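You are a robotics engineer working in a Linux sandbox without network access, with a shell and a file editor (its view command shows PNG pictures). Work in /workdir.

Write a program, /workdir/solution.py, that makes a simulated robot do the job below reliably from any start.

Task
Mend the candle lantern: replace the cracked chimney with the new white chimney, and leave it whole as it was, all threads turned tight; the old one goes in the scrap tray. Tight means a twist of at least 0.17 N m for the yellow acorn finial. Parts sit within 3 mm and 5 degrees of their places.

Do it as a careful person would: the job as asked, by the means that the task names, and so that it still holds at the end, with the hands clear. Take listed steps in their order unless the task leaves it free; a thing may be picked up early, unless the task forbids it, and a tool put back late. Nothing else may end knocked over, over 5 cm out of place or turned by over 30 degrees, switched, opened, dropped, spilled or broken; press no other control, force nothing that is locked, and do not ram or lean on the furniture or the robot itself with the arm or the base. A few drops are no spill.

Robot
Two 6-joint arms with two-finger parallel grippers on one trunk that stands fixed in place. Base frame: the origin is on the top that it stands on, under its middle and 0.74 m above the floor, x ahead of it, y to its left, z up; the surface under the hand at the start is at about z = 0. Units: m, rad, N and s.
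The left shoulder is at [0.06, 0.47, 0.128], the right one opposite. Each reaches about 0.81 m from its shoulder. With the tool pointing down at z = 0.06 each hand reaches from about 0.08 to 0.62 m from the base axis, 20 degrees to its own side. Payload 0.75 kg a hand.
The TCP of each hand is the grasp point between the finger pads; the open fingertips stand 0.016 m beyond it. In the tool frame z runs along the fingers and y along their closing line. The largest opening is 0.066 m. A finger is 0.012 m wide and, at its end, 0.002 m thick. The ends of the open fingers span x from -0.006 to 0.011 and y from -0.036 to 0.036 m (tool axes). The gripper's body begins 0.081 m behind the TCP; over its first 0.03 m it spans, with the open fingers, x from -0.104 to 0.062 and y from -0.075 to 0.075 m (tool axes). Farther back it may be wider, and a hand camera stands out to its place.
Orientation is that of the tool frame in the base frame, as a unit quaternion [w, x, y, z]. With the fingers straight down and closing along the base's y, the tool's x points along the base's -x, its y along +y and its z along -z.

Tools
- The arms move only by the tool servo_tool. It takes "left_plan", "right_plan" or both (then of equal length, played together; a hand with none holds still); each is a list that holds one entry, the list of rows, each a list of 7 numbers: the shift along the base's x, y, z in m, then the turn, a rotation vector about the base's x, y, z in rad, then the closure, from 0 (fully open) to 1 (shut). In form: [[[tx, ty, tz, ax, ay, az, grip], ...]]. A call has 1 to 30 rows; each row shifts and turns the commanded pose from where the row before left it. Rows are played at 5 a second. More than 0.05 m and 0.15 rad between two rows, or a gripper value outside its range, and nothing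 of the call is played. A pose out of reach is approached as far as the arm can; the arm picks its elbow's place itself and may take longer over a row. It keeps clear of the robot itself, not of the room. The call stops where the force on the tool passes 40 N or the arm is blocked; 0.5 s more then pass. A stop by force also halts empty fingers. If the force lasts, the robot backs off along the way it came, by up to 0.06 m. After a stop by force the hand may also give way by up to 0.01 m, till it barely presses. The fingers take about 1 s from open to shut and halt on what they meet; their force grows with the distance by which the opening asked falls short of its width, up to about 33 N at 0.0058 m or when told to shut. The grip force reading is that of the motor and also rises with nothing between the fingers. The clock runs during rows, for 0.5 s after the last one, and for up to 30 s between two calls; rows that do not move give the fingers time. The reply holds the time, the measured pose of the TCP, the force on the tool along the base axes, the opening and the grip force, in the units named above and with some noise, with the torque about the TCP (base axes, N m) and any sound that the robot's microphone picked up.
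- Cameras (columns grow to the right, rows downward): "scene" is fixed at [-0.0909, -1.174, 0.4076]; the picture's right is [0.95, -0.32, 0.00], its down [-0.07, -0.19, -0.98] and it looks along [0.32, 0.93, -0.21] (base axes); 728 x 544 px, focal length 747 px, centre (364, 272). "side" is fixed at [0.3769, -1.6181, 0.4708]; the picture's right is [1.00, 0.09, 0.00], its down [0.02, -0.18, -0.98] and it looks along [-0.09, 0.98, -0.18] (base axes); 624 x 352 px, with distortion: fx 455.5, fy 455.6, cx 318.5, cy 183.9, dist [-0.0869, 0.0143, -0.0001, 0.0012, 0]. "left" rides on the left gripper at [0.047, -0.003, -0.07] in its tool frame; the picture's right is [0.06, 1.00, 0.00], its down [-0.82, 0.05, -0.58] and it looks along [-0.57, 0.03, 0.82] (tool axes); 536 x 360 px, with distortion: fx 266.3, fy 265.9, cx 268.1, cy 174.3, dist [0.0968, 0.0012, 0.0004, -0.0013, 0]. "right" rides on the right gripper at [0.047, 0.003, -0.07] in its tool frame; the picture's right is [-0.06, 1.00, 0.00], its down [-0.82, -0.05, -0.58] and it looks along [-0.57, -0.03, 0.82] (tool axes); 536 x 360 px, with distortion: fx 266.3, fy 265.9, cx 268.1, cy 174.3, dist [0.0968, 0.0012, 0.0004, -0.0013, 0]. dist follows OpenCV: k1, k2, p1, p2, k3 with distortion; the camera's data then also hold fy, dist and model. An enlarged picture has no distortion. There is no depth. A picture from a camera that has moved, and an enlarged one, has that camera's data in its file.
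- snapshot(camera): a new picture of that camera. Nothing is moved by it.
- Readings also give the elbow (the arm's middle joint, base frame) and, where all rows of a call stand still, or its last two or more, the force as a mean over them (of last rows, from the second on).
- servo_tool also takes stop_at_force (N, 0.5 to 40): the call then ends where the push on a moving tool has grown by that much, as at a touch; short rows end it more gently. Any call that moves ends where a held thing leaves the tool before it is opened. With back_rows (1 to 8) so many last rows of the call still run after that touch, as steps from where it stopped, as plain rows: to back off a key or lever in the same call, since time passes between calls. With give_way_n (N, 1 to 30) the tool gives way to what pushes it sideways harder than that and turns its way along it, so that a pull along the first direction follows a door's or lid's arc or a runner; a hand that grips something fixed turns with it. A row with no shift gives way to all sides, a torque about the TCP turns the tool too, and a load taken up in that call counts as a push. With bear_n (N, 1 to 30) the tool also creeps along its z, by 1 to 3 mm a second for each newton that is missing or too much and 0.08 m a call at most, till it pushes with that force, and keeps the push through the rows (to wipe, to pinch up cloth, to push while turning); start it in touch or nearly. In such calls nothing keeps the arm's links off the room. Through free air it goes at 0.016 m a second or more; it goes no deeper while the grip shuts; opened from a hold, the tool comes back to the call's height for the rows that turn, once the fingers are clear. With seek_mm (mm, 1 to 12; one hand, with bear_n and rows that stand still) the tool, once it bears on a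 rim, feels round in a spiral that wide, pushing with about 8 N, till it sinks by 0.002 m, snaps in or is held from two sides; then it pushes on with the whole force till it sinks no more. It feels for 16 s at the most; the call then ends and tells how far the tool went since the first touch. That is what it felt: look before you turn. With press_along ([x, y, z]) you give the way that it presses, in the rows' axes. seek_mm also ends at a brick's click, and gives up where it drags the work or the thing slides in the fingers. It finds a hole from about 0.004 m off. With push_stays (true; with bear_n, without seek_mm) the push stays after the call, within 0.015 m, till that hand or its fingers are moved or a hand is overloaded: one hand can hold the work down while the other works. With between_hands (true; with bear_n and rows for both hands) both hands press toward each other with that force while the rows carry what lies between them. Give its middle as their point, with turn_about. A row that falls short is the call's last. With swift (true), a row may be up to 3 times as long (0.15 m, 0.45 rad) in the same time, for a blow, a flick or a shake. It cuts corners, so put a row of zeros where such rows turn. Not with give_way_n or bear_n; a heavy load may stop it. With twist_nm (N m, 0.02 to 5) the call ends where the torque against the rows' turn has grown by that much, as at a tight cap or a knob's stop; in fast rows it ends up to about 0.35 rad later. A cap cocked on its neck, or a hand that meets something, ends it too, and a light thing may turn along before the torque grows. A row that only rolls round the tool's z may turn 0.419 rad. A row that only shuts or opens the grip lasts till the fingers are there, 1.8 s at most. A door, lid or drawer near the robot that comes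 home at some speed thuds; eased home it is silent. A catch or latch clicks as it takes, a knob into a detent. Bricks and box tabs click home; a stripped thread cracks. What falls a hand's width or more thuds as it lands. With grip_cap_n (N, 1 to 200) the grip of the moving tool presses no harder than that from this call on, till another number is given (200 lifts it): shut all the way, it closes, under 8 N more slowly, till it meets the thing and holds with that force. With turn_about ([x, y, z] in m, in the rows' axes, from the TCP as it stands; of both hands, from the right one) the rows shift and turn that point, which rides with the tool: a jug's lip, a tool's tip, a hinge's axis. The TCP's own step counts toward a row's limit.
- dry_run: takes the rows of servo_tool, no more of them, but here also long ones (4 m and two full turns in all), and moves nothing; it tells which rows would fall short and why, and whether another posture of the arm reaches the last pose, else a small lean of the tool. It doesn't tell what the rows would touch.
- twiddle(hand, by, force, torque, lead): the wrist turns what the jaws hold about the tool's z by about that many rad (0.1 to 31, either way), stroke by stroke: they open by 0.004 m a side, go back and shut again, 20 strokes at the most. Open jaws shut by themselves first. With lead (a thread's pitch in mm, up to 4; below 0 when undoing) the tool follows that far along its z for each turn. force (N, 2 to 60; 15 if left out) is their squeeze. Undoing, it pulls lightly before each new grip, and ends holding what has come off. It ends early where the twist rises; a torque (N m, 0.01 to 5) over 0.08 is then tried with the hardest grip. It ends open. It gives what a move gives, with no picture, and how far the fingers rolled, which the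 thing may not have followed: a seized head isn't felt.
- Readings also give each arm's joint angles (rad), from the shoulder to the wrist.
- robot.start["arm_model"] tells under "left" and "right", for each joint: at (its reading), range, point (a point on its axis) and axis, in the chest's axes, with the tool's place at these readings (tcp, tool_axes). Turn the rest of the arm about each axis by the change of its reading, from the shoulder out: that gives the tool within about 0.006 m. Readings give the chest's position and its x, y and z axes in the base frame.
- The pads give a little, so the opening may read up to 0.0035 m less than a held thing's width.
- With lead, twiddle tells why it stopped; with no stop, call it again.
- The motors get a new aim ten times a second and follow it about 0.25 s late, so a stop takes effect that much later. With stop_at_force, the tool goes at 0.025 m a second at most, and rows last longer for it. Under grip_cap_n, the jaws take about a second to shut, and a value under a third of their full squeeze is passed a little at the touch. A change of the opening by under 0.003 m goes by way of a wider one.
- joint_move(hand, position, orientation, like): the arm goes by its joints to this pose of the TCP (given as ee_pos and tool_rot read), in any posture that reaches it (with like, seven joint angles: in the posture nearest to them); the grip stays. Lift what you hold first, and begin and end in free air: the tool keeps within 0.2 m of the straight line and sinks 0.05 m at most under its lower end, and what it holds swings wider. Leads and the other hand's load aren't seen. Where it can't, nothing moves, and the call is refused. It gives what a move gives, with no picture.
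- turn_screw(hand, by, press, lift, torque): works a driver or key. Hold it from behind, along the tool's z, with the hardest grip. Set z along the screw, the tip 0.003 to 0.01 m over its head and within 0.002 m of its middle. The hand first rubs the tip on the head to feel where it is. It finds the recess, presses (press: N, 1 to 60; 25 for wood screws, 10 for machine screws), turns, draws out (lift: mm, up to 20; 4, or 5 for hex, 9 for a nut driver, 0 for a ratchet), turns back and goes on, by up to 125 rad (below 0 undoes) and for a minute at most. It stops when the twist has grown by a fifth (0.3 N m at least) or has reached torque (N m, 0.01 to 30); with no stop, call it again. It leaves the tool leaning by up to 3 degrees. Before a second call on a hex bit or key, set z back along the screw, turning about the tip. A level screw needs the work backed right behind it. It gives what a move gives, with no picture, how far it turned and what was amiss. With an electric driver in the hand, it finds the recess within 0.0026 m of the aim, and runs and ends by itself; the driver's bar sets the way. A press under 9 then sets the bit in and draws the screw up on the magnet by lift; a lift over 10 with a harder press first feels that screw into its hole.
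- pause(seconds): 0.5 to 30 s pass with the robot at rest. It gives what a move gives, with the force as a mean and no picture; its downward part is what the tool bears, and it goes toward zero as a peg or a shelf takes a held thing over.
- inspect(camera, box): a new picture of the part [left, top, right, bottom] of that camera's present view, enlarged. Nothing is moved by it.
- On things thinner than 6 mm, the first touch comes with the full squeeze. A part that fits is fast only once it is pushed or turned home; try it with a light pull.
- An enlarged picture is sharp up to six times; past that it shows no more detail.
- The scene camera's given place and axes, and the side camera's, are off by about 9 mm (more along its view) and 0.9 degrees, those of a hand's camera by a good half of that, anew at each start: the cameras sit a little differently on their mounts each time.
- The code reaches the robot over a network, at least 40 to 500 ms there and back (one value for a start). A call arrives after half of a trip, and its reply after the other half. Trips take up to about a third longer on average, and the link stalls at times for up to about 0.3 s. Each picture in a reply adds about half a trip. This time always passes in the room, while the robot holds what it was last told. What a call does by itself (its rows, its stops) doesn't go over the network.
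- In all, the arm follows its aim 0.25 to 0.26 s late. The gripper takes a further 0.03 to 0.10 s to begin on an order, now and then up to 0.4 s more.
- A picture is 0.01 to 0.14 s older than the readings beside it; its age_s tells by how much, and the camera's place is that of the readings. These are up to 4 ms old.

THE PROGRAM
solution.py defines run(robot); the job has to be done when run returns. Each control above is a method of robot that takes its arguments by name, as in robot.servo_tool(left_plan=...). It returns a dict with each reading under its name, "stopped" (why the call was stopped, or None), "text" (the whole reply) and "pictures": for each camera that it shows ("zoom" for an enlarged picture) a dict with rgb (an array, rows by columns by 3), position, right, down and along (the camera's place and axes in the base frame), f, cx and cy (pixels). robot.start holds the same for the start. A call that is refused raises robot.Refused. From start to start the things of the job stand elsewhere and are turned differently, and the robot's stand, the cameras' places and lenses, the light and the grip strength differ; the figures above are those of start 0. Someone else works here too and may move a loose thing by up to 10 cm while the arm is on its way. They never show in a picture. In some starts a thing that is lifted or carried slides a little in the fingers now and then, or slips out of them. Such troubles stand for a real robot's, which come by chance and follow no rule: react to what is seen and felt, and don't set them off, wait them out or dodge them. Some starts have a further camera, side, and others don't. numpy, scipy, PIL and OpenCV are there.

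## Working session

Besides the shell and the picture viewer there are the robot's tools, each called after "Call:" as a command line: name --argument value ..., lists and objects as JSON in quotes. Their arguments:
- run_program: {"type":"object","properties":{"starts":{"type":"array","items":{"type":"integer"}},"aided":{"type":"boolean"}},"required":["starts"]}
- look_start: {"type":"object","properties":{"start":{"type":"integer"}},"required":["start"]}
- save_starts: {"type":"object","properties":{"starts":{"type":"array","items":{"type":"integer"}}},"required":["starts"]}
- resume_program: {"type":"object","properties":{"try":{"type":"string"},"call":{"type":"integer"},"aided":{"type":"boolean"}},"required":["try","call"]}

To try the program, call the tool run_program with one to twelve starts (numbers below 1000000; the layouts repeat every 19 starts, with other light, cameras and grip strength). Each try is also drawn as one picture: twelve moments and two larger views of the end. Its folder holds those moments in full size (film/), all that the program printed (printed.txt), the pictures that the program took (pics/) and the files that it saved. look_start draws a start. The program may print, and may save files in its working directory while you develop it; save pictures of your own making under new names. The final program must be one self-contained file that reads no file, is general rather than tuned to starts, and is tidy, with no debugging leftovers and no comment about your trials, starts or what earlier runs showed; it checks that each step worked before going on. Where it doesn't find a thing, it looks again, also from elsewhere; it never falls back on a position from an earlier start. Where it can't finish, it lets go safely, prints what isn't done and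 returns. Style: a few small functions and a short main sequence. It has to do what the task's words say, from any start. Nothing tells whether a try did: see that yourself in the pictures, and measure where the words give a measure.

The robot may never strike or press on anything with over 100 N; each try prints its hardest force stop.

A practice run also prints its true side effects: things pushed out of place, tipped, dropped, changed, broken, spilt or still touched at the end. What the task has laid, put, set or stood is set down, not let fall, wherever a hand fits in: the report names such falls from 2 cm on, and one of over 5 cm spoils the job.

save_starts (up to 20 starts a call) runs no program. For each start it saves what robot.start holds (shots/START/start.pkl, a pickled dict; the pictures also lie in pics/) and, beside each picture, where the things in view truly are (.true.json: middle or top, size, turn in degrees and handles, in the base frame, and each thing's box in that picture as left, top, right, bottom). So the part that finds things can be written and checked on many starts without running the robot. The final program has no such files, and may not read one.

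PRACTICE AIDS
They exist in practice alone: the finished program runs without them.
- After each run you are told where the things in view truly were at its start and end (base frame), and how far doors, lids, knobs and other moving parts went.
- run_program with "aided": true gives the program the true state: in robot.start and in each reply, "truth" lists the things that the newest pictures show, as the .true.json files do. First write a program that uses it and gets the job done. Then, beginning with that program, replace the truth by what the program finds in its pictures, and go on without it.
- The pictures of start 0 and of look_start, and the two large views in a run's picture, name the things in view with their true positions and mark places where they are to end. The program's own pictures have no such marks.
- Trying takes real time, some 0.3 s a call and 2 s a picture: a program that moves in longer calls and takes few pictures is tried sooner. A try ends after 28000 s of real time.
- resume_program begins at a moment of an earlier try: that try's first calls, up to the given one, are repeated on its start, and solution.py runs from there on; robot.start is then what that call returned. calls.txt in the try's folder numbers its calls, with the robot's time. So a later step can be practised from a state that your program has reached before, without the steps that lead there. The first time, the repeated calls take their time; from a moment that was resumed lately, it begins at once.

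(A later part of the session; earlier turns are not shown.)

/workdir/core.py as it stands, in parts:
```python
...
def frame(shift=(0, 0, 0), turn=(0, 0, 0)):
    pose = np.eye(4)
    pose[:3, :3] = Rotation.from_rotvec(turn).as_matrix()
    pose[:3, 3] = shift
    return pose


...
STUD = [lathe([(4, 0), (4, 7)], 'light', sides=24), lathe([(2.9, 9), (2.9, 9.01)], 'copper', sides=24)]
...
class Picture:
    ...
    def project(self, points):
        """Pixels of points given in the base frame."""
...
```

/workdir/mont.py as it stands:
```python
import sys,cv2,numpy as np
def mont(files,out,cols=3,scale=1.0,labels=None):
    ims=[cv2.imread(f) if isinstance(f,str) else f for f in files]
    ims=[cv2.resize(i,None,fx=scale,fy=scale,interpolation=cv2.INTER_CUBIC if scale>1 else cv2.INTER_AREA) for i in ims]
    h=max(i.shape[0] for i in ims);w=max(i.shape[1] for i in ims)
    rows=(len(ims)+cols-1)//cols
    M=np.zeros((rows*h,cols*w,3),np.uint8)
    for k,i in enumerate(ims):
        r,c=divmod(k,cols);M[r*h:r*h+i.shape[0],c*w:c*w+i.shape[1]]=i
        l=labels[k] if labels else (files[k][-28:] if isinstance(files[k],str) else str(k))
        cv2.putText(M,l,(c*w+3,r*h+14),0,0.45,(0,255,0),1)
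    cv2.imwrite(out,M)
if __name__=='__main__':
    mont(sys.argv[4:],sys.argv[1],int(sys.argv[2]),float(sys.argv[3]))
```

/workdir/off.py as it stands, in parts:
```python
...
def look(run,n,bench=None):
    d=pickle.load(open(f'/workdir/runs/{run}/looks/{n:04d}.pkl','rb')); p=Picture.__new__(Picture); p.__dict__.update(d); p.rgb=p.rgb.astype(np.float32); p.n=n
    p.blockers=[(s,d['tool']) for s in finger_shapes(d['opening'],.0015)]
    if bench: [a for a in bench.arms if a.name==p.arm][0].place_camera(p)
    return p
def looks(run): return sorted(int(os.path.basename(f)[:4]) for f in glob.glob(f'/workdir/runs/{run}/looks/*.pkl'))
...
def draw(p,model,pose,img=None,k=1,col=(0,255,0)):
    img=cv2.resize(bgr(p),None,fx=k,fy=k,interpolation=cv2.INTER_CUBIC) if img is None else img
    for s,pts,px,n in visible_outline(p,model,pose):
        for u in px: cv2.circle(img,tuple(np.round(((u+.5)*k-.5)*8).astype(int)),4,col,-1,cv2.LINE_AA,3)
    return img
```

```bash
cd /workdir && cat job.py
```

```text
# ---------------------------------------------------------------- the things

@dataclass(eq=False)
class Thing:
    name: str
    model: list
    probes: list
    radius: float
    height: float
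    hold: float = 0.0           # height of the grasp point above its foot
    width: float = 0.0          # what the fingers close on
    opening: float = WIDEST     # how far they open round it
    cruise: float = 0.19        # height of its foot while it is carried
    round: bool = True
    seat: np.ndarray = None     # its place in the lantern
    fitted: list = None         # its shape as a part of the lantern
    match: float = 0.55         # share of its outline that a picture has to show
    mounted: bool = False
    pose: np.ndarray = None
    turned: float = 0.0         # how far a finial has been turned off
    screwed_down: float = None  # height at which a finial was seen while it was tight

    @property
    def place(self):
        return self.pose[:3, 3]

    @property
    def yaw(self):
        return heading(self.pose[:, 0])

    def hull(self):
        return lathe([(self.radius * 1000 + 8, z) for z in (0, self.height * 1000)]), self.pose


class Bench:
    """The arms, the things on the table and the free room between them."""

    def __init__(self, robot):
        self.arms = [Arm(robot, 'left'), Arm(robot, 'right')]
        self.lantern = Thing('lantern', [], [], 0.082, 0.229, 0.226, 0.0055, 0.03, 0.012, False)
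        self.roof = Thing('roof', ROOF + HOLES, ROOF_PROBES, 0.078, 0.079, 0.076, 0.0055, 0.03, 0.19, False,
                          ROOF_SEAT, ROOF)
        self.old, self.new = (Thing(name, CHIMNEY, CHIMNEY_PROBES, 0.028, 0.124, 0.111, 0.056,
                                    seat=CHIMNEY_SEAT, fitted=SLEEVE) for name in ('cracked chimney', 'white chimney'))
        self.finials = [Thing('finial', FINIAL, FINIAL_PROBES, 0.0125, 0.031, 0.022, 0.0245, 0.036, 0.245,
                              seat=post + ROOF_TOP, fitted=FINIAL) for post in POSTS]
        self.tray = Thing('scrap tray', TRAY, [], 0.1, 0.03, match=0.85)
        self.parts = [self.roof, self.old, self.new, *self.finials]
        self.room, self.home, self.surveys = None, None, 0
        for part in [self.roof, self.old, *self.finials]:
            self.set_mounted(part, True)

    def set_mounted(self, part, mounted):
        part.mounted = mounted
        self.lantern.model = STAND + [solid for part in self.parts if part.mounted
                                      for solid in shifted(part.fitted, part.seat)]
        self.lantern.probes = [(colour, *np.add(pair, 1000 * ROOF_SEAT))
                               for colour, *pair in ROOF_PROBES] if self.roof.mounted else STAND_PROBES

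    def seat(self, part):
        return level(self.lantern.pose) @ frame(part.seat)

    def standing(self, but=None):
        """The known things that stand on the table."""
        busy = [but, *(arm.load for arm in self.arms)]
        return [thing for thing in [self.lantern, self.tray, *self.parts]
                if thing.pose is not None and not thing.mounted and thing not in busy]

    def arm_for(self, *places):
        """The arm that best reaches all these places; the other one gets out of its way."""
        return self.alone(min(self.arms, key=lambda arm: max(arm.distance(place) for place in places)))

    def alone(self, arm):
        for other in self.arms:
            if other is not arm:
                other.travel(resting(other))
        return arm


# ---------------------------------------------------------------- looking

STANDING = [0.01, 0.01, 0.003, 0.006, 0.006, 0.1]
VIEWS = ((0.06, 0), (0.14, 0.3), (0.14, -0.3), (-0.03, 0.15), (0.2, 0))


def stance(arm, degrees, radius, height, facing=None):
    """Tool pose at a bearing inward from straight ahead and a radius from the shoulder."""
    place = arm.shoulder * [1, 1, 0] + around(radius, arm.sense * degrees, height)
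    return downward(place, arm.sense * np.radians(degrees if facing is None else facing))


def resting(arm):
    return stance(arm, 0, 0.25, 0.31)


def viewpoint(arm, place, back=0.06, swing=0.0, height=CRUISE):
    """Tool pose that faces a place from nearer the shoulder, swung aside round it."""
    radius = np.clip(arm.distance(place) - back, 0.24, 0.46)
    spot = arm.shoulder * [1, 1, 0] + radius * unit(arm.bearing(place) + arm.sense * swing) + [0, 0, height]
    facing = heading(place - spot) if norm((place - spot)[:2]) > 0.04 else arm.bearing(place)
    return downward(spot, facing)


def sweep(arm, turn):
    pictures = []
    for degrees, facing in ((0, 100), (10, 10), (45, 45), (80, 80)):
        arm.travel(stance(arm, degrees + turn, 0.24 + abs(turn) / 300, 0.30, facing + turn))
        pictures.append(arm.look())
    return pictures


def whole_lantern(picture, lantern):
    """For each of its three ways round, the lantern's best pose in a picture and how well it matches."""
    def refit(guess):
        return fit(picture, lantern.model, guess, [0.02] * 3 + [0.06, 0.06, 0.2], 18)
    guesses = likely_poses(picture, WHOLE_PROBES, CELLS[::2, ::2].reshape(-1, 3), np.radians(np.arange(0, 120, 12)), 2)
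    pose, quality = max(map(refit, guesses), key=lambda found: found[1], default=(None, 0))
    return [refit(pose @ upright([0, 0, 0], turn * 2 * np.pi / 3)) for turn in range(3)] if quality > 0.5 else []


def survey(bench):
    """Look over the table with both hands, calibrate them on the lantern and map the free room."""
    lantern, pictures, sightings = bench.lantern, [], []
    turn, bench.surveys = (0, 12, -12)[bench.surveys % 3], bench.surveys + 1
    for arm in bench.arms:
        arm.restart(arm.posture(resting(arm)))
    for arm in bench.arms:
        wide = sweep(arm, turn)
        if arm.find_mount(wide) < 0.7:
            raise Trouble(f'the {arm.name} camera does not show its fingers clearly')
        found = []
        for picture in wide:
            arm.place_camera(picture)
            found += whole_lantern(picture, lantern)
        if found:
            lantern.pose = max(found, key=lambda pair: pair[1])[0]
        if lantern.pose is None:
            raise Trouble('the lantern is not to be seen')
        pictures += [(arm, picture) for picture in wide]
        for back, swing, height in ((0.05, 0, 0.27), (0.11, 0.1, 0.29), (0.11, -0.35, 0.28)):
            arm.travel(viewpoint(arm, lantern.place, back, swing + turn / 150, height))
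            picture = arm.look()
            pictures.append((arm, picture))
            found = whole_lantern(picture, lantern)
            if found:
                sightings.append((arm, picture, found))
        arm.travel(resting(arm))
    calibrate(bench, sightings)
    for arm, picture in pictures:
        arm.place_camera(picture)
    chart(bench, [picture for _, picture in pictures])


def calibrate(bench, sightings):
    def nearest(found, yaw):
        return min(found, key=lambda pair: abs(wrap(heading(pair[0][:, 0]) - yaw)))
    if any(sum(seen[0] is arm for seen in sightings) < 2 for arm in bench.arms):
        raise Trouble('the lantern was not seen well enough')
    yaw = max((heading(pose[:, 0]) for pose, _ in sightings[0][2]),
              key=lambda yaw: sum(nearest(found, yaw)[1] for _, _, found in sightings))
    relative = [(arm, picture.angles, inv(picture.pose) @ nearest(found, yaw)[0]) for arm, picture, found in sightings]
    bench.lantern.pose, miss = find_offsets(bench.arms, relative, upright(bench.lantern.place, yaw))
    if miss > 8:
        raise Trouble('the views of the lantern disagree')


def chart(bench, pictures):
    """Find the white chimney, the tray and the free room in the survey's pictures."""
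    places = CELLS[away_from(bench.lantern.place) > 0.1][::2]
    found = [fit(picture, CHIMNEY, guess, [0.01, 0.01, 0.002, 0.004, 0.004, 0.1])
             for picture in pictures for guess in likely_poses(picture, CHIMNEY_PROBES, places, count=1)]
    pose, quality = max(found, key=lambda pair: pair[1], default=(None, 0))
    if quality < 0.6:
        raise Trouble('the white chimney is not to be seen')
    bench.new.pose = upright(pose[:3, 3] * [1, 1, 0])
    light, colour = top_view(pictures, [bench.lantern.hull(), bench.new.hull()])
    bench.tray.pose = tray_pose(light, colour, True)
    if bench.tray.pose is None:
        raise Trouble('the scrap tray is not to be seen')
    for thing in (bench.lantern, bench.new):
        covered = away_from(thing.place) < thing.radius + 0.03
        light[covered] = colour[covered] = 0
    bench.room = free_room(light, colour)


def away_from(place):
    return norm((CELLS - place)[..., :2], axis=-1)


def guesses(bench, picture, thing, others):
    """Poses near a thing's last place at which the picture may show it."""
    near = away_from(thing.place) < 0.15
    if thing is bench.tray:
        pose = tray_pose(*top_view([picture], [other.hull() for other in others]), near)
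        return [] if pose is None else [pose]
    for other in others:
        near &= away_from(other.place) > other.radius + thing.radius - 0.005
    turns = [0] if thing.round else np.radians([0, -20, 20, -40, 40])
    return [upright(guess[:3, 3], thing.yaw + turn)
            for guess in likely_poses(picture, thing.probes, CELLS[near]) for turn in turns]


def recognise(bench, picture, thing):
    """Find a thing in a picture: where it was, or else anywhere near. True if it is found."""
    others = [other for other in bench.standing(thing) if other is not bench.tray]
    blockers = [(solid, other.pose) for other in others for solid in other.model]
    pose, quality = fit(picture, thing.model, level(thing.pose), STANDING, 12, blockers)
    if quality < thing.match:
        found = [fit(picture, thing.model, guess, STANDING, 12, blockers)
                 for guess in guesses(bench, picture, thing, others)]
        pose, quality = max(found, key=lambda pair: pair[1], default=(None, 0))
    if quality >= thing.match:
        thing.pose = pose
    return quality >= thing.match


def level(pose):
    return upright(pose[:3, 3], heading(pose[:, 0]))


def locate(bench, arm, thing):
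    """Look for a thing from above its last place, then from other sides."""
    if not arm.load:
        arm.open_wide()
    for back, swing in VIEWS:
        view = viewpoint(arm, thing.place, back, swing)
        if arm.load and arm.load.radius > 0.02:
            spot = viewpoint(arm, thing.place, back / 2, -0.3 if swing <= 0 else 0.3)[:3, 3]
            view = downward(spot, arm.bearing(spot))
        arm.travel(level(view @ arm.grip) if arm.load else view)
        if recognise(bench, arm.look(), thing):
            return
    raise Trouble(f'the {thing.name} is not to be seen')


def refine(arm, thing):
    """Measure a thing anew from close by."""
    picture = arm.look()
    for reach in (12, 28):
        pose, quality = fit(picture, thing.model, level(thing.pose), [0.004, 0.004, 0.003, 0.005, 0.005, 0.05], reach)
        if quality >= thing.match:
            thing.pose = pose
            return
    raise Trouble(f'the {thing.name} is not where it was')


def measure_grip(arm):
    """See how the load lies in the fingers. Gives how far it has slid down since it was last seen."""
    picture, thing, expected = arm.look(), arm.load, arm.held()
    arm.place_camera(picture)
    pivot = frame([0, 0, thing.hold])
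    model, spread = shifted(thing.model, -pivot[:3, 3]), [0.003, 0.003, 0.01, 0.1, 0.1, 1e-4 if thing.round else 0.05]
    fits = [fit(picture, model, expected @ pivot, spread, 18, start=raised(expected @ pivot, -slide))
            for slide in (0, 0.006, 0.012)]
    pose, quality = max(fits, key=lambda pair: pair[1])
    if quality < 0.5:
        raise Trouble(f'the {thing.name} does not lie in the fingers as it should')
    arm.grip = inv(arm.tool()) @ pose @ inv(pivot)
    return expected[2, 3] - arm.held()[2, 3]


# ---------------------------------------------------------------- picking and placing

def grip_for(bench, arm, part):
    """The tool's pose in a part's frame: across the ring or between the posts, leaning as reach needs."""
    seat = bench.seat(part) if part.seat is not None else part.pose
    away = arm.bearing(seat[:3, 3]) - heading(seat[:, 0])
    first, step, draw = ((away, 1, 0) if part.model is FINIAL else
                         (np.pi / 6, np.pi / 3, 0.06) if part.model is CHIMNEY else (0, np.pi, 0.03))
    yaw = first + step * np.round((away - first) / step)
    for lean in np.radians(np.arange(0, 21 if part.round else 37, 2)):
        hold = downward([0, 0, part.hold], yaw, lean) @ frame([-0.003 * (not part.round), 0, 0])
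        if part.model is FINIAL or all(arm.reaches(pose @ hold) for pose in (raised(seat, draw), raised(part.pose, 0.02))):
            break
    return hold


def approach(arm, thing, hold):
    """Bring the open fingers down round a thing that was just seen."""
    above = thing.height - thing.hold + 0.024
    arm.travel(level(thing.pose) @ hold)
    arm.move(arm.eased(raised(level(thing.pose) @ hold, above)))
    refine(arm, thing)
    arm.set_opening(thing.opening)
    arm.settle(arm.eased(raised(level(thing.pose) @ hold, above)), 0.002)
    arm.settle(level(thing.pose) @ hold, 0.001)


def close_on(arm, thing):
    if abs(arm.set_opening(0) - thing.width) > 0.004:
        arm.set_opening(thing.opening)
        raise Trouble(f'the fingers missed the {thing.name}')
    arm.load, arm.grip = thing, inv(arm.tool()) @ thing.pose


def pick(bench, arm, part):
    """Take a part from its seat or from the table, and lift it clear."""
    locate(bench, arm, bench.lantern if part.mounted else part)
    seat = bench.seat(part)
    if part.mounted:
        part.pose = seat
    elif part.round:
        part.pose = upright(part.place, heading(seat[:, 0]) + arm.bearing(part.place) - arm.bearing(seat[:3, 3]))
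    approach(arm, part, grip_for(bench, arm, part))
    close_on(arm, part)
    arm.move(arm.eased(raised(arm.held(), 0.025)), 0.005)
    bench.set_mounted(part, False)
    arm.rise(part.cruise)
    return measure_grip(arm)


def fetch(bench, arm, part):
    """Pick a part that is to go into the lantern, for which it has to sit well in the fingers."""
    if pick(bench, arm, part) > 0.006:
        raise Trouble(f'the {part.name} has slid in the fingers')


def lower(arm, goal, start):
    """Lower the load on a pose till it rests. Gives how much higher than that pose it stands."""
    arm.settle(arm.eased(raised(goal, start)))
    supports = []
    for aimed in np.arange(start - 0.004, -0.025, -0.004):
        arm.move(arm.eased(raised(goal, aimed)), free=False)
        height = arm.held()[2, 3] - goal[2, 3]
        supports.append(arm.support())
        if height > aimed + 0.009 or (height > aimed + 0.002 and supports[-1] > supports[0] + 6):
            return height
    raise Trouble(f'the {arm.load.name} found nothing to stand on')


def release(arm):
    arm.let_go()
    arm.rise(CRUISE)


def set_down(arm, goal):
    arm.travel(goal)
    arm.move(arm.eased(raised(goal, 0.04)))
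    measure_grip(arm)
    if lower(arm, goal, 0.008) > 0.007:
        raise Trouble(f'something is in the way of the {arm.load.name}')
    release(arm)


def free_place(bench, arm, part):
    """The best place on the table for a part and for the hand round it, and how good it is."""
    ahead = 0.33 if part.model is FINIAL else 0.48
    margins = [bench.room - max(part.radius + 0.015, 0.06), away_from(0) - 0.15, ahead - CELLS[..., 0],
               0.14 - abs(arm.distance(CELLS) - 0.39)]
    for other in bench.standing(part):
        beside = 0.115 if other.height > part.hold + 0.06 else max(part.radius + 0.015, 0.035)
        margins.append(away_from(other.place) - other.radius - beside)
    if part.model is FINIAL and bench.roof.mounted:
        margins.append(away_from(free_place(bench, roof_arm(bench), bench.roof)[0]) - 0.11)
    merit = np.minimum(np.min(margins, 0), 0.015) - 0.02 * away_from(bench.lantern.place)
    return CELLS[np.unravel_index(merit.argmax(), merit.shape)], merit.max()


def roof_arm(bench):
    """The arm that reaches the lantern's ring and has room to lay the roof aside."""
    def merit(arm):
        return free_place(bench, arm, bench.roof)[1] - 0.25 * max(arm.distance(bench.lantern.place) - 0.49, 0)
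    return max(bench.arms, key=merit)


def park(bench, arm):
    """Stand the load on a free place; a place where that fails is not tried again."""
    place, merit = free_place(bench, arm, arm.load)
    if merit < -0.03:
        raise Trouble(f'there is no room for the {arm.load.name}')
    askew = 0 if arm.load.round else heading(-arm.tool()[:, 0]) - arm.bearing(arm.tool()[:3, 3])
    try:
        set_down(arm, arm.turned(place, arm.bearing(place) + askew))
    except Trouble:
        bench.room = np.minimum(bench.room, away_from(place) + 0.03)
        raise


# ---------------------------------------------------------------- the lantern as a whole

def carry_lantern(bench, goal):
    """Lift the whole lantern by its ring, just clear of the table, and stand it at a pose nearby."""
    lantern = bench.lantern
    arm = bench.arm_for(lantern.place, goal[:3, 3])
    locate(bench, arm, lantern)
    approach(arm, lantern, grip_for(bench, arm, lantern))
    close_on(arm, lantern)
    arm.settle(arm.eased(raised(level(lantern.pose), lantern.cruise)), 0.004)
    arm.move(arm.eased(raised(goal, lantern.cruise)), 0.008)
    lower(arm, goal, lantern.cruise)
    release(arm)
    locate(bench, arm, lantern)
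    if norm((lantern.place - goal[:3, 3])[:2]) > 0.012:
        raise Trouble('the lantern did not come to its place')


def draw_near(bench):
    """If a finial is too far off for a hand to turn it from straight above, bring the lantern nearer."""
    def farthest(places):
        posts = apply(upright([0, 0, 0], lantern.yaw), POSTS)
        return np.max([np.min([arm.distance(places + post) for arm in bench.arms], 0) for post in posts], 0)
    lantern = bench.lantern
    locate(bench, bench.arm_for(lantern.place), lantern)
    if farthest(lantern.place) > 0.522:
        bench.home = lantern.pose if bench.home is None else bench.home
        margin = np.min([bench.room - 0.095, away_from(bench.new.place) - 0.135, away_from(0) - 0.16], 0)
        cost = away_from(lantern.place) + 3 * np.maximum(farthest(CELLS) - 0.508, 0) + 6 * np.maximum(-margin, 0)
        carry_lantern(bench, upright(CELLS[np.unravel_index(cost.argmin(), cost.shape)], lantern.yaw))


def put_back(bench):
    if bench.home is not None and norm((bench.home - bench.lantern.pose)[:2, 3]) > 0.025:
        carry_lantern(bench, upright(bench.home[:3, 3] * [1, 1, 0], heading(bench.home[:, 0])))


# ---------------------------------------------------------------- threads

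STROKE, PITCH = 5.8, 0.00125
THREAD, TURNS = 0.007, 6.2      # how far a finial rises and turns till it is free
TIGHT = 0.23                    # twist in N m to which it is turned home


def wind(arm, way):
    """Turn the wrist to where it has a whole stroke ahead: way 1 screws on, -1 off."""
    arm.roll(-way * STROKE / 2 - arm.sense * (arm.aim[5] + arm.offsets[5]))


def regrip(arm, finial, way):
    """Open, wind the wrist back, centre the fingers on the finial and close. Gives how far it is undone."""
    if arm.load:
        arm.let_go()
    wind(arm, way)
    refine(arm, finial)
    if finial.screwed_down is None:
        finial.screwed_down = finial.place[2]
    arm.settle(downward(finial.place + [0, 0, finial.hold], arm.bearing(finial.place) + way * STROKE / 2), 0.001)
    close_on(arm, finial)
    return finial.place[2] - finial.screwed_down


def bear_down(arm, depth, anchor):
    """Press on the finial so that the lantern does not turn along, and check its creep from the anchor."""
    back = np.clip(anchor - arm.held()[:3, 3], -0.002, 0.002)
    arm.move(frame([*back[:2], -depth]) @ arm.tool(), free=False)


def go_to_finial(bench, finial):
    arm = bench.arm_for(bench.seat(finial)[:3, 3])
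    locate(bench, arm, bench.lantern)
    undone = 0 if finial.screwed_down is None else np.clip(finial.place[2] - finial.screwed_down, 0, THREAD)
    finial.pose = raised(bench.seat(finial), undone)
    approach(arm, finial, grip_for(bench, arm, finial))
    return arm


def comes_off(bench, arm, finial):
    """Raise the finial a little. True if the roof stays behind; otherwise it is lowered again."""
    start, drift = arm.tool(), (arm.held() - bench.seat(finial))[:3, 3] * [1, 1, 0]
    arm.move(raised(start, 0.014), 0.004, free=False)
    picture, prior = arm.look(), frame(drift) @ level(bench.lantern.pose)
    shape = shifted(STAND + shifted(ROOF, ROOF_SEAT), -finial.seat)
    fits = [fit(picture, shape, prior @ frame(finial.seat), [0.004, 0.004, 0.01, 0.06, 0.06, 0.15], 18,
                start=raised(prior, by) @ frame(finial.seat)) for by in (0, 0.006, 0.012)]
    pose, quality = max(fits, key=lambda pair: pair[1])
    if quality < 0.4 or arm.held()[2, 3] - pose[2, 3] < THREAD + 0.005:
        arm.move(start, 0.004, free=False)
        return False
    bench.lantern.pose = level(pose) @ frame(-finial.seat)
    bench.set_mounted(finial, False)
    return True


def unscrew(bench, finial):
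    """Turn a finial off, bearing on it all the while, and stand it on the table."""
    if not finial.mounted:
        return
    arm = go_to_finial(bench, finial)
    anchor = finial.place
    for _ in range(12):
        undone = regrip(arm, finial, -1)
        bear_down(arm, 0.001 if finial.turned else 0.006, anchor)
        arm.roll(-STROKE, PITCH)
        finial.turned += STROKE / (2 * np.pi)
        if finial.turned > TURNS and undone > THREAD - 1.5 * PITCH and comes_off(bench, arm, finial):
            return park(bench, arm)
    raise Trouble('the finial does not come off')


def sight_stud(arm, place, facing):
    """Where a stud stands, measured with the finial held beside it."""
    arm.settle(arm.eased(arm.turned(place + 0.018 * unit(facing) + [0, 0, 0.021], facing)), 0.002)
    measure_grip(arm)
    picture, steps = arm.look(), np.arange(-2, 3) * 0.003
    fits = [fit(picture, STUD, frame(place), [0.004, 0.004, 0.0005, 0.003, 0.003, 0.001], 5, start=frame(place + [x, y, 0]))
            for x in steps for y in steps]
    pose, quality = max(fits, key=lambda pair: pair[1])
    if quality < 0.55:
        raise Trouble('a stud is not to be seen')
    return np.r_[pose[:2, 3], place[2]]


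def start_thread(bench, finial):
    """Fetch a finial, stand it on its stud and give it a first turn, which has to draw it down or make it fast."""
    arm = bench.arm_for(bench.seat(finial)[:3, 3], finial.place)
    fetch(bench, arm, finial)
    locate(bench, arm, bench.lantern)
    place = np.r_[bench.seat(finial)[:2, 3], finial.screwed_down]
    facing = arm.bearing(place) + STROKE / 2
    arm.travel(arm.turned(place, arm.bearing(place)))
    for miss in (0, 0, *(0.001 * unit(facing + angle) for angle in (0, 2.1, 4.2))):
        arm.move(arm.eased(raised(level(arm.held()), place[2] + 0.025 - arm.held()[2, 3])))
        wind(arm, 1)
        place = sight_stud(arm, place, facing)
        before = lower(arm, arm.turned(place + miss, facing), 0.014)
        if before < THREAD + 0.005:
            bench.set_mounted(finial, True)
            arm.roll(STROKE, 0, twist_nm=0.1)
            if arm.held()[2, 3] - place[2] < max(THREAD, before - 0.0012) or not comes_off(bench, arm, finial):
                return arm
    raise Trouble('the finial does not go on its stud')


def screw_on(bench, finial):
    arm = go_to_finial(bench, finial) if finial.mounted else start_thread(bench, finial)
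    anchor = finial.place if arm.load is None else arm.held()[:3, 3]
    for _ in range(10):
        undone = regrip(arm, finial, 1)
        last = undone < 2 * PITCH
        bear_down(arm, 0.004 if last else 0.001, anchor)
        if arm.roll(STROKE, -PITCH, 0.1 if last else 0.4, twist_nm=0.1):
            return tighten(arm, finial, anchor)
    raise Trouble('the finial does not take its thread')


def tighten(arm, finial, anchor):
    for depth in (0.009, 0.012, 0.015):
        if regrip(arm, finial, 1) > 0.002:
            raise Trouble('the finial is stuck above the roof')
        bear_down(arm, depth, anchor)
        if arm.roll(0.5, 0, 0.02, twist_nm=TIGHT):
            return release(arm)
    raise Trouble('the finial does not get tight')


# ---------------------------------------------------------------- roof and chimneys

def take_roof_off(bench):
    if bench.roof.mounted:
        arm = bench.alone(roof_arm(bench))
        pick(bench, arm, bench.roof)
        park(bench, arm)


def in_tray(bench, arm):
    locate(bench, arm, bench.old)
    locate(bench, arm, bench.tray)
    return (abs(apply(inv(bench.tray.pose), bench.old.place)[:2]) < [0.04, 0.06]).all()


def scrap_old_chimney(bench):
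    old, tray = bench.old, bench.tray
    arm = bench.arm_for(tray.place)
    if old.mounted or not in_tray(bench, arm):
        locate(bench, arm, tray)
        pick(bench, arm, old)
        set_down(arm, arm.turned(tray.place + [0, 0, 0.004], arm.bearing(tray.place)))
        if not in_tray(bench, arm):
            raise Trouble('the cracked chimney is not in the tray')


def seat_new_chimney(bench):
    new = bench.new
    arm = bench.arm_for(bench.lantern.place, new.place)
    fetch(bench, arm, new)
    locate(bench, arm, bench.lantern)
    arm.travel(bench.seat(new))
    refine(arm, bench.lantern)
    for height in (0.155, 0.08, 0.025):
        arm.settle(arm.eased(raised(bench.seat(new), height)), 0.002)
    measure_grip(arm)
    refine(arm, bench.lantern)
    if lower(arm, bench.seat(new), 0.015) > 0.005:
        raise Trouble('the white chimney does not go into its seat')
    bench.set_mounted(new, True)
    release(arm)


def put_roof_on(bench):
    roof, lantern = bench.roof, bench.lantern
    arm = bench.arm_for(lantern.place, roof.place)
    locate(bench, arm, lantern)
    above = raised(bench.seat(roof), 0.025) @ grip_for(bench, arm, roof)
    arm.travel(above)
    arm.move(arm.eased(above))
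    refine(arm, lantern)
    goal = bench.seat(roof)
    fetch(bench, arm, roof)
    locate(bench, arm, lantern)
    if norm((lantern.place - goal[:3, 3])[:2]) > 0.01:
        raise Trouble('the lantern has moved')
    arm.travel(goal)
    measure_grip(arm)
    for miss in [0, *(0.002 * unit(angle) for angle in np.arange(6) * np.pi / 3)]:
        if lower(arm, frame(np.zeros(3) + miss) @ goal, 0.026) < 0.004:
            bench.set_mounted(roof, True)
            return release(arm)
    raise Trouble('the roof does not go over its studs')


# ---------------------------------------------------------------- the job

def note_fall(bench, part):
    """A part that was lost in the air is looked for below: in its seat, or on the table."""
    if norm((part.place - bench.seat(part)[:3, 3])[:2]) < 0.02:
        bench.set_mounted(part, True)
    else:
        part.pose = upright(part.place * [1, 1, 0], part.yaw)


def clear_hands(bench):
    """Stand what the hands hold on the table, or leave it on the lantern, and lift them."""
    for arm in bench.arms:
        for _ in range(4):
            with suppress(Trouble):
                if arm.load in bench.parts and not arm.load.mounted:
                    arm.rise(arm.load.cruise)
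                    park(bench, arm)
        with suppress(Trouble):
            if arm.load and not arm.load.mounted:
                below = level(arm.held())
                lower(arm, raised(below, -below[2, 3]), below[2, 3] + 0.002)
        with suppress(Trouble):
            release(arm) if arm.load else arm.rise(CRUISE)
    for part in bench.standing():
        if part in bench.parts and part.place[2] > 0.012:
            note_fall(bench, part)


def persist(bench, step, *parts):
    """Do a step; where it goes wrong, clear the hands and do it again."""
    for tries_left in range(4, -1, -1):
        try:
            return step(bench, *parts)
        except Trouble as trouble:
            print(f'{step.__name__}: {trouble}')
            clear_hands(bench)
            if not tries_left:
                raise
```

```bash
cd /workdir && cat dev.py exp.py off.py lg.sh t34.py t35.py t22.py; ls runs | tail -20; ls runs/033* | head -40
```

```text
# ---- dev helpers
import pickle, time, sys, os, traceback
np.set_printoptions(precision=4,suppress=True,linewidth=200)
LOG=open('log.txt','w')
def say(*a): print(*a,file=LOG,flush=True)
class Rec:
    def __init__(s,robot): s.r=robot; s.start=robot.start; s.Refused=robot.Refused; s.truth=robot.start.get('truth'); s.n=0; s.np=0; s.t=0
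    def __getattr__(s,name):
        def f(**k):
            t=time.time(); r=getattr(s.r,name)(**k); s.n+=1; s.t=r.get('clock',s.t)
            if r.get('pictures'):
                s.truth=r.get('truth')
                with open('truth.txt','a') as ft: print(s.n,s.t,[(t['name'],t['centre'],t['tilt'],t['yaw']) for t in s.truth or [] if 'centre' in t],file=ft)
            if name not in('snapshot','inspect','dry_run'):
                h=k.get('hand') or ('left' if 'left_plan' in k else 'right')
                extra={a:b for a,b in k.items() if not a.endswith('_plan') and a not in('hand','position','orientation','like')}
                say(f'        [{s.n}] {name[:5]} {h[0]} t={r["clock"]}',extra or '','p',r[h+'_ee_pos'],'q',r[h+'_joint angles'][3:4]+r[h+'_joint angles'][5:],'F',r[h+'_contact_force'],'Tz',r[h+'_wrist_torque'][2],'w',r[h+'_grip_width'],r[h+'_grip_force'],('STOP '+r['stopped']) if r['stopped'] else ('STOP '+r['text'][r['text'].index('out of reach'):][:150] if 'out of reach' in r['text'] else ''),r.get('sound') or '')
            return r
        return f
def show(pose):
    return 'p%s tilt%s yaw%.1f'%((pose[:3,3]*1e3).round(1),np.degrees(pose[:2,2]).round(1),np.degrees(heading(pose[:,0])))
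def brief(x):
    if isinstance(x,(Thing,Arm)): return x.name
    if isinstance(x,np.ndarray) and x.shape==(4,4): return show(x)
    if isinstance(x,np.ndarray) and x.size<7: return str((x*1e3).round(1))
    if isinstance(x,(float,np.floating)): return '%.4f'%x
    if isinstance(x,(int,bool,np.bool_,str)): return str(x)
    if isinstance(x,tuple): return '('+', '.join(map(brief,x))+')'
    return ''
G={'depth':0,'robot':None}
NAMES={'lantern':'black candle lantern','roof':'round lantern roof','finial':'yellow acorn finial'}
def truth_of(thing):
    T=[t for t in (G['robot'].truth or []) if t['name']==NAMES.get(thing.name,thing.name) and 'centre' in t]
    if not T or thing.pose is None: return ''
    t=min(T,key=lambda t:norm(np.array(t['centre'][:2])-thing.place[:2]))
    return 'TRUE %s z%s tilt%s yaw%s'%(t['centre'][:2],t['foot_top_z'][0],t['tilt'],t['yaw'])
def traced(f,name):
    def g(*a,**k):
        pad='  '*G['depth']; say(pad+'>',name,*map(brief,a),'t=%s n=%d'%(G['robot'].t,G['robot'].n)); G['depth']+=1
        try: r=f(*a,**k)
        except Trouble as e: say(pad+'!',name,'TROUBLE',e); raise
        finally: G['depth']-=1
        extra=[show(x.pose)+' '+truth_of(x) for x in a if isinstance(x,Thing) and x.pose is not None and name in('recognise','refine','recognise_tray')]
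        if name=='measure_grip': extra=['held',show(a[0].held()),'intool',show(frame(turn=[0,np.pi,0])@a[0].grip)]; a[0].load.pose=a[0].held(); extra.append(truth_of(a[0].load))
        if r is not None or extra: say(pad+'<',name,brief(r),*extra)
        return r
    g.__name__=name
    return g
_fit=fit
def fit(*a,**k):
    r=_fit(*a,**k)
    if a[1] is STUD and r[1]<.5: return r
    say('        fit q=%.2f'%r[1],show(r[0]),'pic',getattr(a[0],'n','')); return r
_look=Arm.look
def look(self,*a,**k):
    p=_look(self,*a,**k); p.n=G['robot'].n
    os.makedirs('looks',exist_ok=True)
    pickle.dump(dict(rgb=p.rgb.astype(np.uint8),focal=p.focal,centre=p.centre,dist=p.dist,pose=p.pose,tool=self.tool(),opening=p.opening,arm=self.name,load=self.load and self.load.name,grip=self.grip,truth=G['robot'].truth,angles=p.angles),open(f'looks/{p.n:04d}.pkl','wb'))
    return p
Arm.look=look
for _n in 'note_fall comes_off sight_stud recognise_tray carry_lantern draw_near put_back go_to_finial lift_off start_thread take_roof_off scrap_old_chimney seat_new_chimney put_roof_on clear_hands survey calibrate chart recognise locate refine measure_grip approach close_on pick lower set_down park regrip unscrew find_offsets tray_pose grip_for screw_on tighten mount seat_roof seat_chimney scrap shift_lantern locate_tray check_whole stand_up'.split():
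    if _n in globals(): globals()[_n]=traced(globals()[_n],_n)
_play=Arm.play
def play(self,path,**k):
    try: return _play(self,path,**k)
    finally:
        with open('plays.txt','a') as f: print(G['robot'].n,int(self.name=='left'),int(bool(self.load)),*np.r_[self.aim,self.angles(),self.droop,self.chain(self.angles())[1].T@np.r_[self.reading('contact_force'),self.reading('wrist_torque')]].round(5),file=f)
        if G.get('trail'):
            tau=self.chain(self.angles())[1].T@np.r_[self.reading('contact_force'),self.reading('wrist_torque')]
            say('           trail',((self.aim-self.angles())*1e3).round(1),'slack',(self.droop*1e3).round(0),'tau',tau.round(2))
Arm.play=play
_move=Arm.move
def move(self,goal,*a,**k):
    q0=self.angles(); w=self.posture(goal)-self.offsets-q0; sl=self.droop.copy(); aim=self.aim.copy()
    _move(self,goal,*a,**k)
    with open('moves.txt','a') as f: print(G['robot'].n,int(self.name=='left'),int(bool(self.load)),int(G.get('settling',0)),*np.r_[q0,w,sl,self.angles()-q0,self.aim-aim].round(5),file=f)
Arm.move=move
_settle=Arm.settle
def settle(self,goal,*a,**k):
    n=G['robot'].n; G['settling']=1; r=_settle(self,goal,*a,**k); G['settling']=0; say('      settle',r,G['robot'].n-n,(gap(goal,self.tool())*1e3).round(1)); return r
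Arm.settle=settle
_support=Arm.support
def support(self):
    r=_support(self); say('          support %.1f z %.1f'%(r,self.held()[2,3]*1e3)); return r
Arm.support=support
def checkpoint(robot,name,obj):
    import types; m=types.ModuleType(__name__); m.__dict__.update(globals()); sys.modules[__name__]=m
    class P(pickle.Pickler):
        def persistent_id(s,o):
            if o is robot: return 'robot'
            for k in('SLEEVE','STAND_PROBES','TRAY','FINIAL','ROOF','CHIMNEY','STAND','FINIAL_PROBES','ROOF_PROBES','CHIMNEY_PROBES','WHOLE_PROBES'):
                if o is globals()[k]: return k
    with open(f'ck_{name}.pkl','wb') as f: P(f).dump((robot.n,obj))
    say('CHECKPOINT',name,robot.n)
def restore(robot,path):
    class U(pickle.Unpickler):
        def persistent_load(s,o): return robot if o=='robot' else globals()[o]
        def find_class(s,m,n): return globals()[n] if n in globals() and not m.startswith(('numpy','scipy')) else super().find_class(m,n)
    robot.n,obj=U(open(path,'rb')).load()
    for a in obj.arms:
        if not hasattr(a,'droop'): a.droop=a.aim-a.angles()-a.slack
    return obj
def steps(b):
    return [(survey,),(draw_near,),*((unscrew,f) for f in b.finials),(take_roof_off,),(scrap_old_chimney,),(seat_new_chimney,),(put_roof_on,),*((screw_on,f) for f in b.finials),(put_back,)]
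RESUME=None
def run(robot):
    robot=G['robot']=Rec(robot); first=0
    if RESUME: b=restore(robot,'/workdir/runs/%s/ck_%d.pkl'%RESUME); first=RESUME[1]+1
    else: b=Bench(robot)
    try:
        for k,step in list(enumerate(steps(b)))[first:]:
            persist(b,*step); checkpoint(robot,str(k),b)
        for a in b.arms: a.travel(resting(a))
    except Exception: say(traceback.format_exc()); print(traceback.format_exc()[-300:])
import pickle,time,sys,glob,os
exec(open('/workdir/core.py').read()+open('/workdir/job.py').read())
from mont import mont
np.set_printoptions(precision=3,suppress=True,linewidth=200)
def show(pose): return 'p%s tilt%s yaw%.1f'%((pose[:3,3]*1e3).round(1),np.degrees(pose[:2,2]).round(1),np.degrees(heading(pose[:,0])))
def ck(run,name):
    class U(pickle.Unpickler):
        def persistent_load(s,o): return None if o=='robot' else globals()[o]
        def find_class(s,m,n): return globals()[n] if n in globals() and not m.startswith(('numpy','scipy')) else super().find_class(m,n)
    return U(open(f'/workdir/runs/{run}/ck_{name}.pkl','rb')).load()
def look(run,n,bench=None):
    d=pickle.load(open(f'/workdir/runs/{run}/looks/{n:04d}.pkl','rb')); p=Picture.__new__(Picture); p.__dict__.update(d); p.rgb=p.rgb.astype(np.float32); p.n=n
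    p.blockers=[(s,d['tool']) for s in finger_shapes(d['opening'],.0015)]
    if bench: [a for a in bench.arms if a.name==p.arm][0].place_camera(p)
    return p
def looks(run): return sorted(int(os.path.basename(f)[:4]) for f in glob.glob(f'/workdir/runs/{run}/looks/*.pkl'))
def bgr(p): return p.rgb[...,::-1].astype(np.uint8).copy()
def draw(p,model,pose,img=None,k=1,col=(0,255,0)):
    img=cv2.resize(bgr(p),None,fx=k,fy=k,interpolation=cv2.INTER_CUBIC) if img is None else img
    for s,pts,px,n in visible_outline(p,model,pose):
        for u in px: cv2.circle(img,tuple(np.round(((u+.5)*k-.5)*8).astype(int)),4,col,-1,cv2.LINE_AA,3)
    return img
# lg.sh RUN FROM TO : log lines between call numbers
python3 - "$@" <<'P'
import sys,re
run,a,b=sys.argv[1],int(sys.argv[2]),int(sys.argv[3]); quiet=len(sys.argv)>4; n=0
for l in open(f'/workdir/runs/{run}/log.txt'):
    m=re.match(r'\s*\[(\d+)\]',l)
    if m: n=int(m[1])
    if a<=n<=b:
        if quiet and (m or 'fit q' in l or 'grip_for' in l or 'support' in l): continue
        if re.match(r'\s*> (refine|recognise|grip_for|close_on|measure_grip)',l): continue
        l=re.sub(r' t=[\d.]+','',l.rstrip()); l=l.replace('servo ','').replace('the commanded pose is now the measured one','')
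        l=re.sub(r' q \[[^\]]*, ([^\],]*)\]',r' r\1',l); l=re.sub(r'^\s+',lambda m:' '*(len(m[0])//2),l)
        print(l[:210])
P
exec(open('off.py').read())
import re
ims=[]
for run,ns in (('029_start15',[135]),('029_start4',[140])):
    L=open(f'runs/{run}/log.txt').read()
    for m in list(re.finditer(r'> sight_stud \w+ finial \[([^\]]*)\].*?fit q=([\d.]+) p\[([^\]]*)\][^\n]*pic (\d+)\n *[<!] sight_stud',L,re.S))[:4]:
        pass
    for m in list(re.finditer(r'fit q=([\d.]+) p\[([^\]]*)\][^\n]*pic (\d+)\n *[<!] sight_stud',L))[:4]:
        p=look(run,int(m[3])); pose=frame(np.array(m[2].split(),float)/1e3)
        im=draw(p,STUD,pose,k=4); u=(p.project(pose[:3,3])*4).astype(int); im=cv2.copyMakeBorder(im,200,200,200,200,0)[u[1]:u[1]+400,u[0]:u[0]+400].copy()
        cv2.putText(im,f'{run} {m[3]} q{m[1]}',(5,20),0,.6,(0,255,255),1); ims.append(im)
cv2.imwrite('v/a.png',np.vstack([np.hstack(ims[:3]),np.hstack(ims[3:6])]))
exec(open('off.py').read())
import re
ims=[]
def finder(picture,model,place):
    sp=[0.004,0.004,0.0005,0.003,0.003,0.001]
    steps=np.arange(-2,3)*0.0025
    fits=[fit(picture,model,frame(place),sp,5,start=frame(place+[x,y,0])) for x in steps for y in steps]
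    return sorted(fits,key=lambda f:-f[1])
M={'a':[lathe([(2.9,9),(2.9,9.01)],'copper',sides=24),lathe([(4,0),(4,7)],'light',sides=24)],
   'b':[lathe([(2.9,9),(2.9,9.01)],'copper',sides=24)],
   'c':[lathe([(4,0),(4,7),(2.9,9)],'light',sides=24)],
   'd':[lathe([(2.9,9.01),(2.9,9.02)],'copper',sides=24),lathe([(4,0),(4,7),(2.9,9)],'light',sides=24)]}
for run in ('029_start15','029_start4'):
    L=open(f'runs/{run}/log.txt').read()
    for m in list(re.finditer(r'> sight_stud \w+ finial \[([^\]]*)\].*?fit q=([\d.]+) p\[([^\]]*)\][^\n]*pic (\d+)\n *[<!] sight_stud',L,re.S)):
        p=look(run,int(m[4])); place=np.array(m[1].split(),float)/1e3; out=[]
        for k,model in M.items():
            t=time.time(); f=finder(p,model,place); pose,q=f[0]
            second=max([g[1] for g in f if norm(g[0][:3,3]-pose[:3,3])>.001],default=0)
            out.append(f'{k} {q:.2f}/{second:.2f} {((pose[:2,3]-place[:2])*1e3).round(1)}')
        print(m[4],*out,'%.2f'%(time.time()-t))
        im=draw(p,model,pose,k=4); u=(p.project(pose[:3,3])*4).astype(int); im=cv2.copyMakeBorder(im,200,200,200,200,0)[u[1]+100:u[1]+340,u[0]+80:u[0]+320].copy(); ims.append(im)
cv2.imwrite('v/a.png',np.vstack([np.hstack(ims[:4]),np.hstack(ims[4:8])]))
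from off import *
run=sys.argv[1]; ns=[int(x) for x in sys.argv[3:]] or looks(run)
mont([bgr(look(run,n)) for n in ns],'v/a.png',int(sys.argv[2]),labels=[str(n) for n in ns])
026_start8
027_start15
028_start4
029_start15
029_start4
030_start15
030_start8
031_start15
032_start0
032_start15
032_start3
032_start8
033_start3
033_start39
033_start40
033_start45
033_start47
033_start50
033_start52
033_start54
runs/033_start3:
calls.txt
ck_0.pkl
ck_1.pkl
ck_10.pkl
ck_11.pkl
ck_12.pkl
ck_2.pkl
ck_3.pkl
ck_4.pkl
ck_5.pkl
ck_6.pkl
ck_7.pkl
ck_8.pkl
ck_9.pkl
film
film.png
log.txt
looks
moves.txt
pics
plays.txt
printed.txt
solution.py
truth.txt

runs/033_start39:
calls.txt
ck_0.pkl
ck_1.pkl
ck_10.pkl
ck_11.pkl
ck_12.pkl
ck_2.pkl
ck_3.pkl
ck_4.pkl
ck_5.pkl
ck_6.pkl
ck_7.pkl
ck_8.pkl
```

```bash
cd /workdir && for s in 54 52 45 50; do echo == $s; grep -n "TROUBLE\|CHECKPOINT" runs/033_start$s/log.txt | head -50; done; df -h . | tail -1
```

```text
== 54
123:CHECKPOINT 0 53
181:CHECKPOINT 1 82
337:CHECKPOINT 2 166
494:CHECKPOINT 3 251
651:CHECKPOINT 4 336
709:CHECKPOINT 5 364
789:CHECKPOINT 6 405
873:CHECKPOINT 7 447
965:CHECKPOINT 8 495
1146:CHECKPOINT 9 594
1204:    ! sight_stud TROUBLE a stud is not to be seen
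1205:  ! start_thread TROUBLE a stud is not to be seen
1206:! screw_on TROUBLE a stud is not to be seen
1293:    ! sight_stud TROUBLE a stud is not to be seen
1294:  ! start_thread TROUBLE a stud is not to be seen
1295:! screw_on TROUBLE a stud is not to be seen
1382:    ! sight_stud TROUBLE a stud is not to be seen
1383:  ! start_thread TROUBLE a stud is not to be seen
1384:! screw_on TROUBLE a stud is not to be seen
1474:    ! sight_stud TROUBLE a stud is not to be seen
1475:  ! start_thread TROUBLE a stud is not to be seen
1476:! screw_on TROUBLE a stud is not to be seen
1562:    ! sight_stud TROUBLE a stud is not to be seen
1563:  ! start_thread TROUBLE a stud is not to be seen
1564:! screw_on TROUBLE a stud is not to be seen
== 52
123:CHECKPOINT 0 53
131:CHECKPOINT 1 56
287:CHECKPOINT 2 140
449:CHECKPOINT 3 230
603:CHECKPOINT 4 312
666:CHECKPOINT 5 343
741:CHECKPOINT 6 379
820:CHECKPOINT 7 417
911:CHECKPOINT 8 464
1093:CHECKPOINT 9 564
1151:    ! sight_stud TROUBLE a stud is not to be seen
1152:  ! start_thread TROUBLE a stud is not to be seen
1153:! screw_on TROUBLE a stud is not to be seen
1243:    ! sight_stud TROUBLE a stud is not to be seen
1244:  ! start_thread TROUBLE a stud is not to be seen
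1245:! screw_on TROUBLE a stud is not to be seen
1331:    ! sight_stud TROUBLE a stud is not to be seen
1332:  ! start_thread TROUBLE a stud is not to be seen
1333:! screw_on TROUBLE a stud is not to be seen
1418:    ! sight_stud TROUBLE a stud is not to be seen
1419:  ! start_thread TROUBLE a stud is not to be seen
1420:! screw_on TROUBLE a stud is not to be seen
1512:    ! sight_stud TROUBLE a stud is not to be seen
1513:  ! start_thread TROUBLE a stud is not to be seen
1514:! screw_on TROUBLE a stud is not to be seen
== 45
126:CHECKPOINT 0 53
136:CHECKPOINT 1 58
300:CHECKPOINT 2 148
460:CHECKPOINT 3 236
611:CHECKPOINT 4 315
670:CHECKPOINT 5 343
747:CHECKPOINT 6 381
832:CHECKPOINT 7 424
928:CHECKPOINT 8 474
983:    ! sight_stud TROUBLE a stud is not to be seen
984:  ! start_thread TROUBLE a stud is not to be seen
985:! screw_on TROUBLE a stud is not to be seen
1214:CHECKPOINT 9 621
1292:  ! start_thread TROUBLE the finial slipped from the right hand
1293:! screw_on TROUBLE the finial slipped from the right hand
1330:      ! refine TROUBLE the finial is not where it was
1331:    ! approach TROUBLE the finial is not where it was
1332:  ! go_to_finial TROUBLE the finial is not where it was
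1333:! screw_on TROUBLE the finial is not where it was
1368:      ! refine TROUBLE the finial is not where it was
1369:    ! approach TROUBLE the finial is not where it was
1370:  ! go_to_finial TROUBLE the finial is not where it was
1371:! screw_on TROUBLE the finial is not where it was
1391:      ! refine TROUBLE the finial is not where it was
1392:    ! approach TROUBLE the finial is not where it was
1393:  ! go_to_finial TROUBLE the finial is not where it was
1394:! screw_on TROUBLE the finial is not where it was
1414:      ! refine TROUBLE the finial is not where it was
1415:    ! approach TROUBLE the finial is not where it was
1416:  ! go_to_finial TROUBLE the finial is not where it was
1417:! screw_on TROUBLE the finial is not where it was
== 50
124:CHECKPOINT 0 53
132:CHECKPOINT 1 56
285:CHECKPOINT 2 137
436:CHECKPOINT 3 216
588:CHECKPOINT 4 296
648:CHECKPOINT 5 325
725:CHECKPOINT 6 363
805:CHECKPOINT 7 402
895:CHECKPOINT 8 448
1083:CHECKPOINT 9 541
1104:        ! refine TROUBLE the finial is not where it was
1105:      ! approach TROUBLE the finial is not where it was
1106:    ! pick TROUBLE the finial is not where it was
1107:  ! start_thread TROUBLE the finial is not where it was
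1108:! screw_on TROUBLE the finial is not where it was
1297:CHECKPOINT 10 652
1394:    ! refine TROUBLE the finial is not where it was
1395:  ! regrip TROUBLE the finial is not where it was
1396:! screw_on TROUBLE the finial is not where it was
1541:CHECKPOINT 11 762
1543:CHECKPOINT 12 762
/dev/vda        252G  4.1G   78G   6% /
```

```bash
cd /workdir && cat > t37.py <<'E'
exec(open('off.py').read())
import re
ims=[]
for run in sys.argv[1:]:
    L=open(f'runs/{run}/log.txt').read()
    for m in list(re.finditer(r'> sight_stud \w+ \[([^\]]*)\](.*?)[<!] sight_stud ([^\n]*)',L,re.S)):
        place=np.array(m[1].split(),float)/1e3
        n=max(int(x) for x in re.findall(r'pic (\d+)',m[2]))
        q=max([float(x) for x,k in re.findall(r'fit q=([\d.]+)[^\n]*pic (\d+)',m[2]) if int(k)==n])
        if 'TROUBLE' in m[3]:
            ns=[k for k in looks(run) if k>=n]; 
            n=ns[1] if len(ns)>1 and ns[1]==n+1 else n
        p=look(run,n)
        im=draw(p,STUD,frame(place),k=3); u=(p.project(place)*3).astype(int); im=cv2.copyMakeBorder(im,200,200,200,200,0)[u[1]+40:u[1]+360,u[0]+40:u[0]+360].copy()
        cv2.putText(im,f'{run[4:]} {n} {m[3][:22]}',(5,20),0,.5,(0,255,255),1); ims.append(im)
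while len(ims)%5: ims.append(ims[0]*0)
cv2.imwrite('v/a.png',np.vstack([np.hstack(ims[i:i+5]) for i in range(0,len(ims),5)]))
E
python3 t37.py 033_start54 033_start52 033_start45
```

```text
(no output)
```

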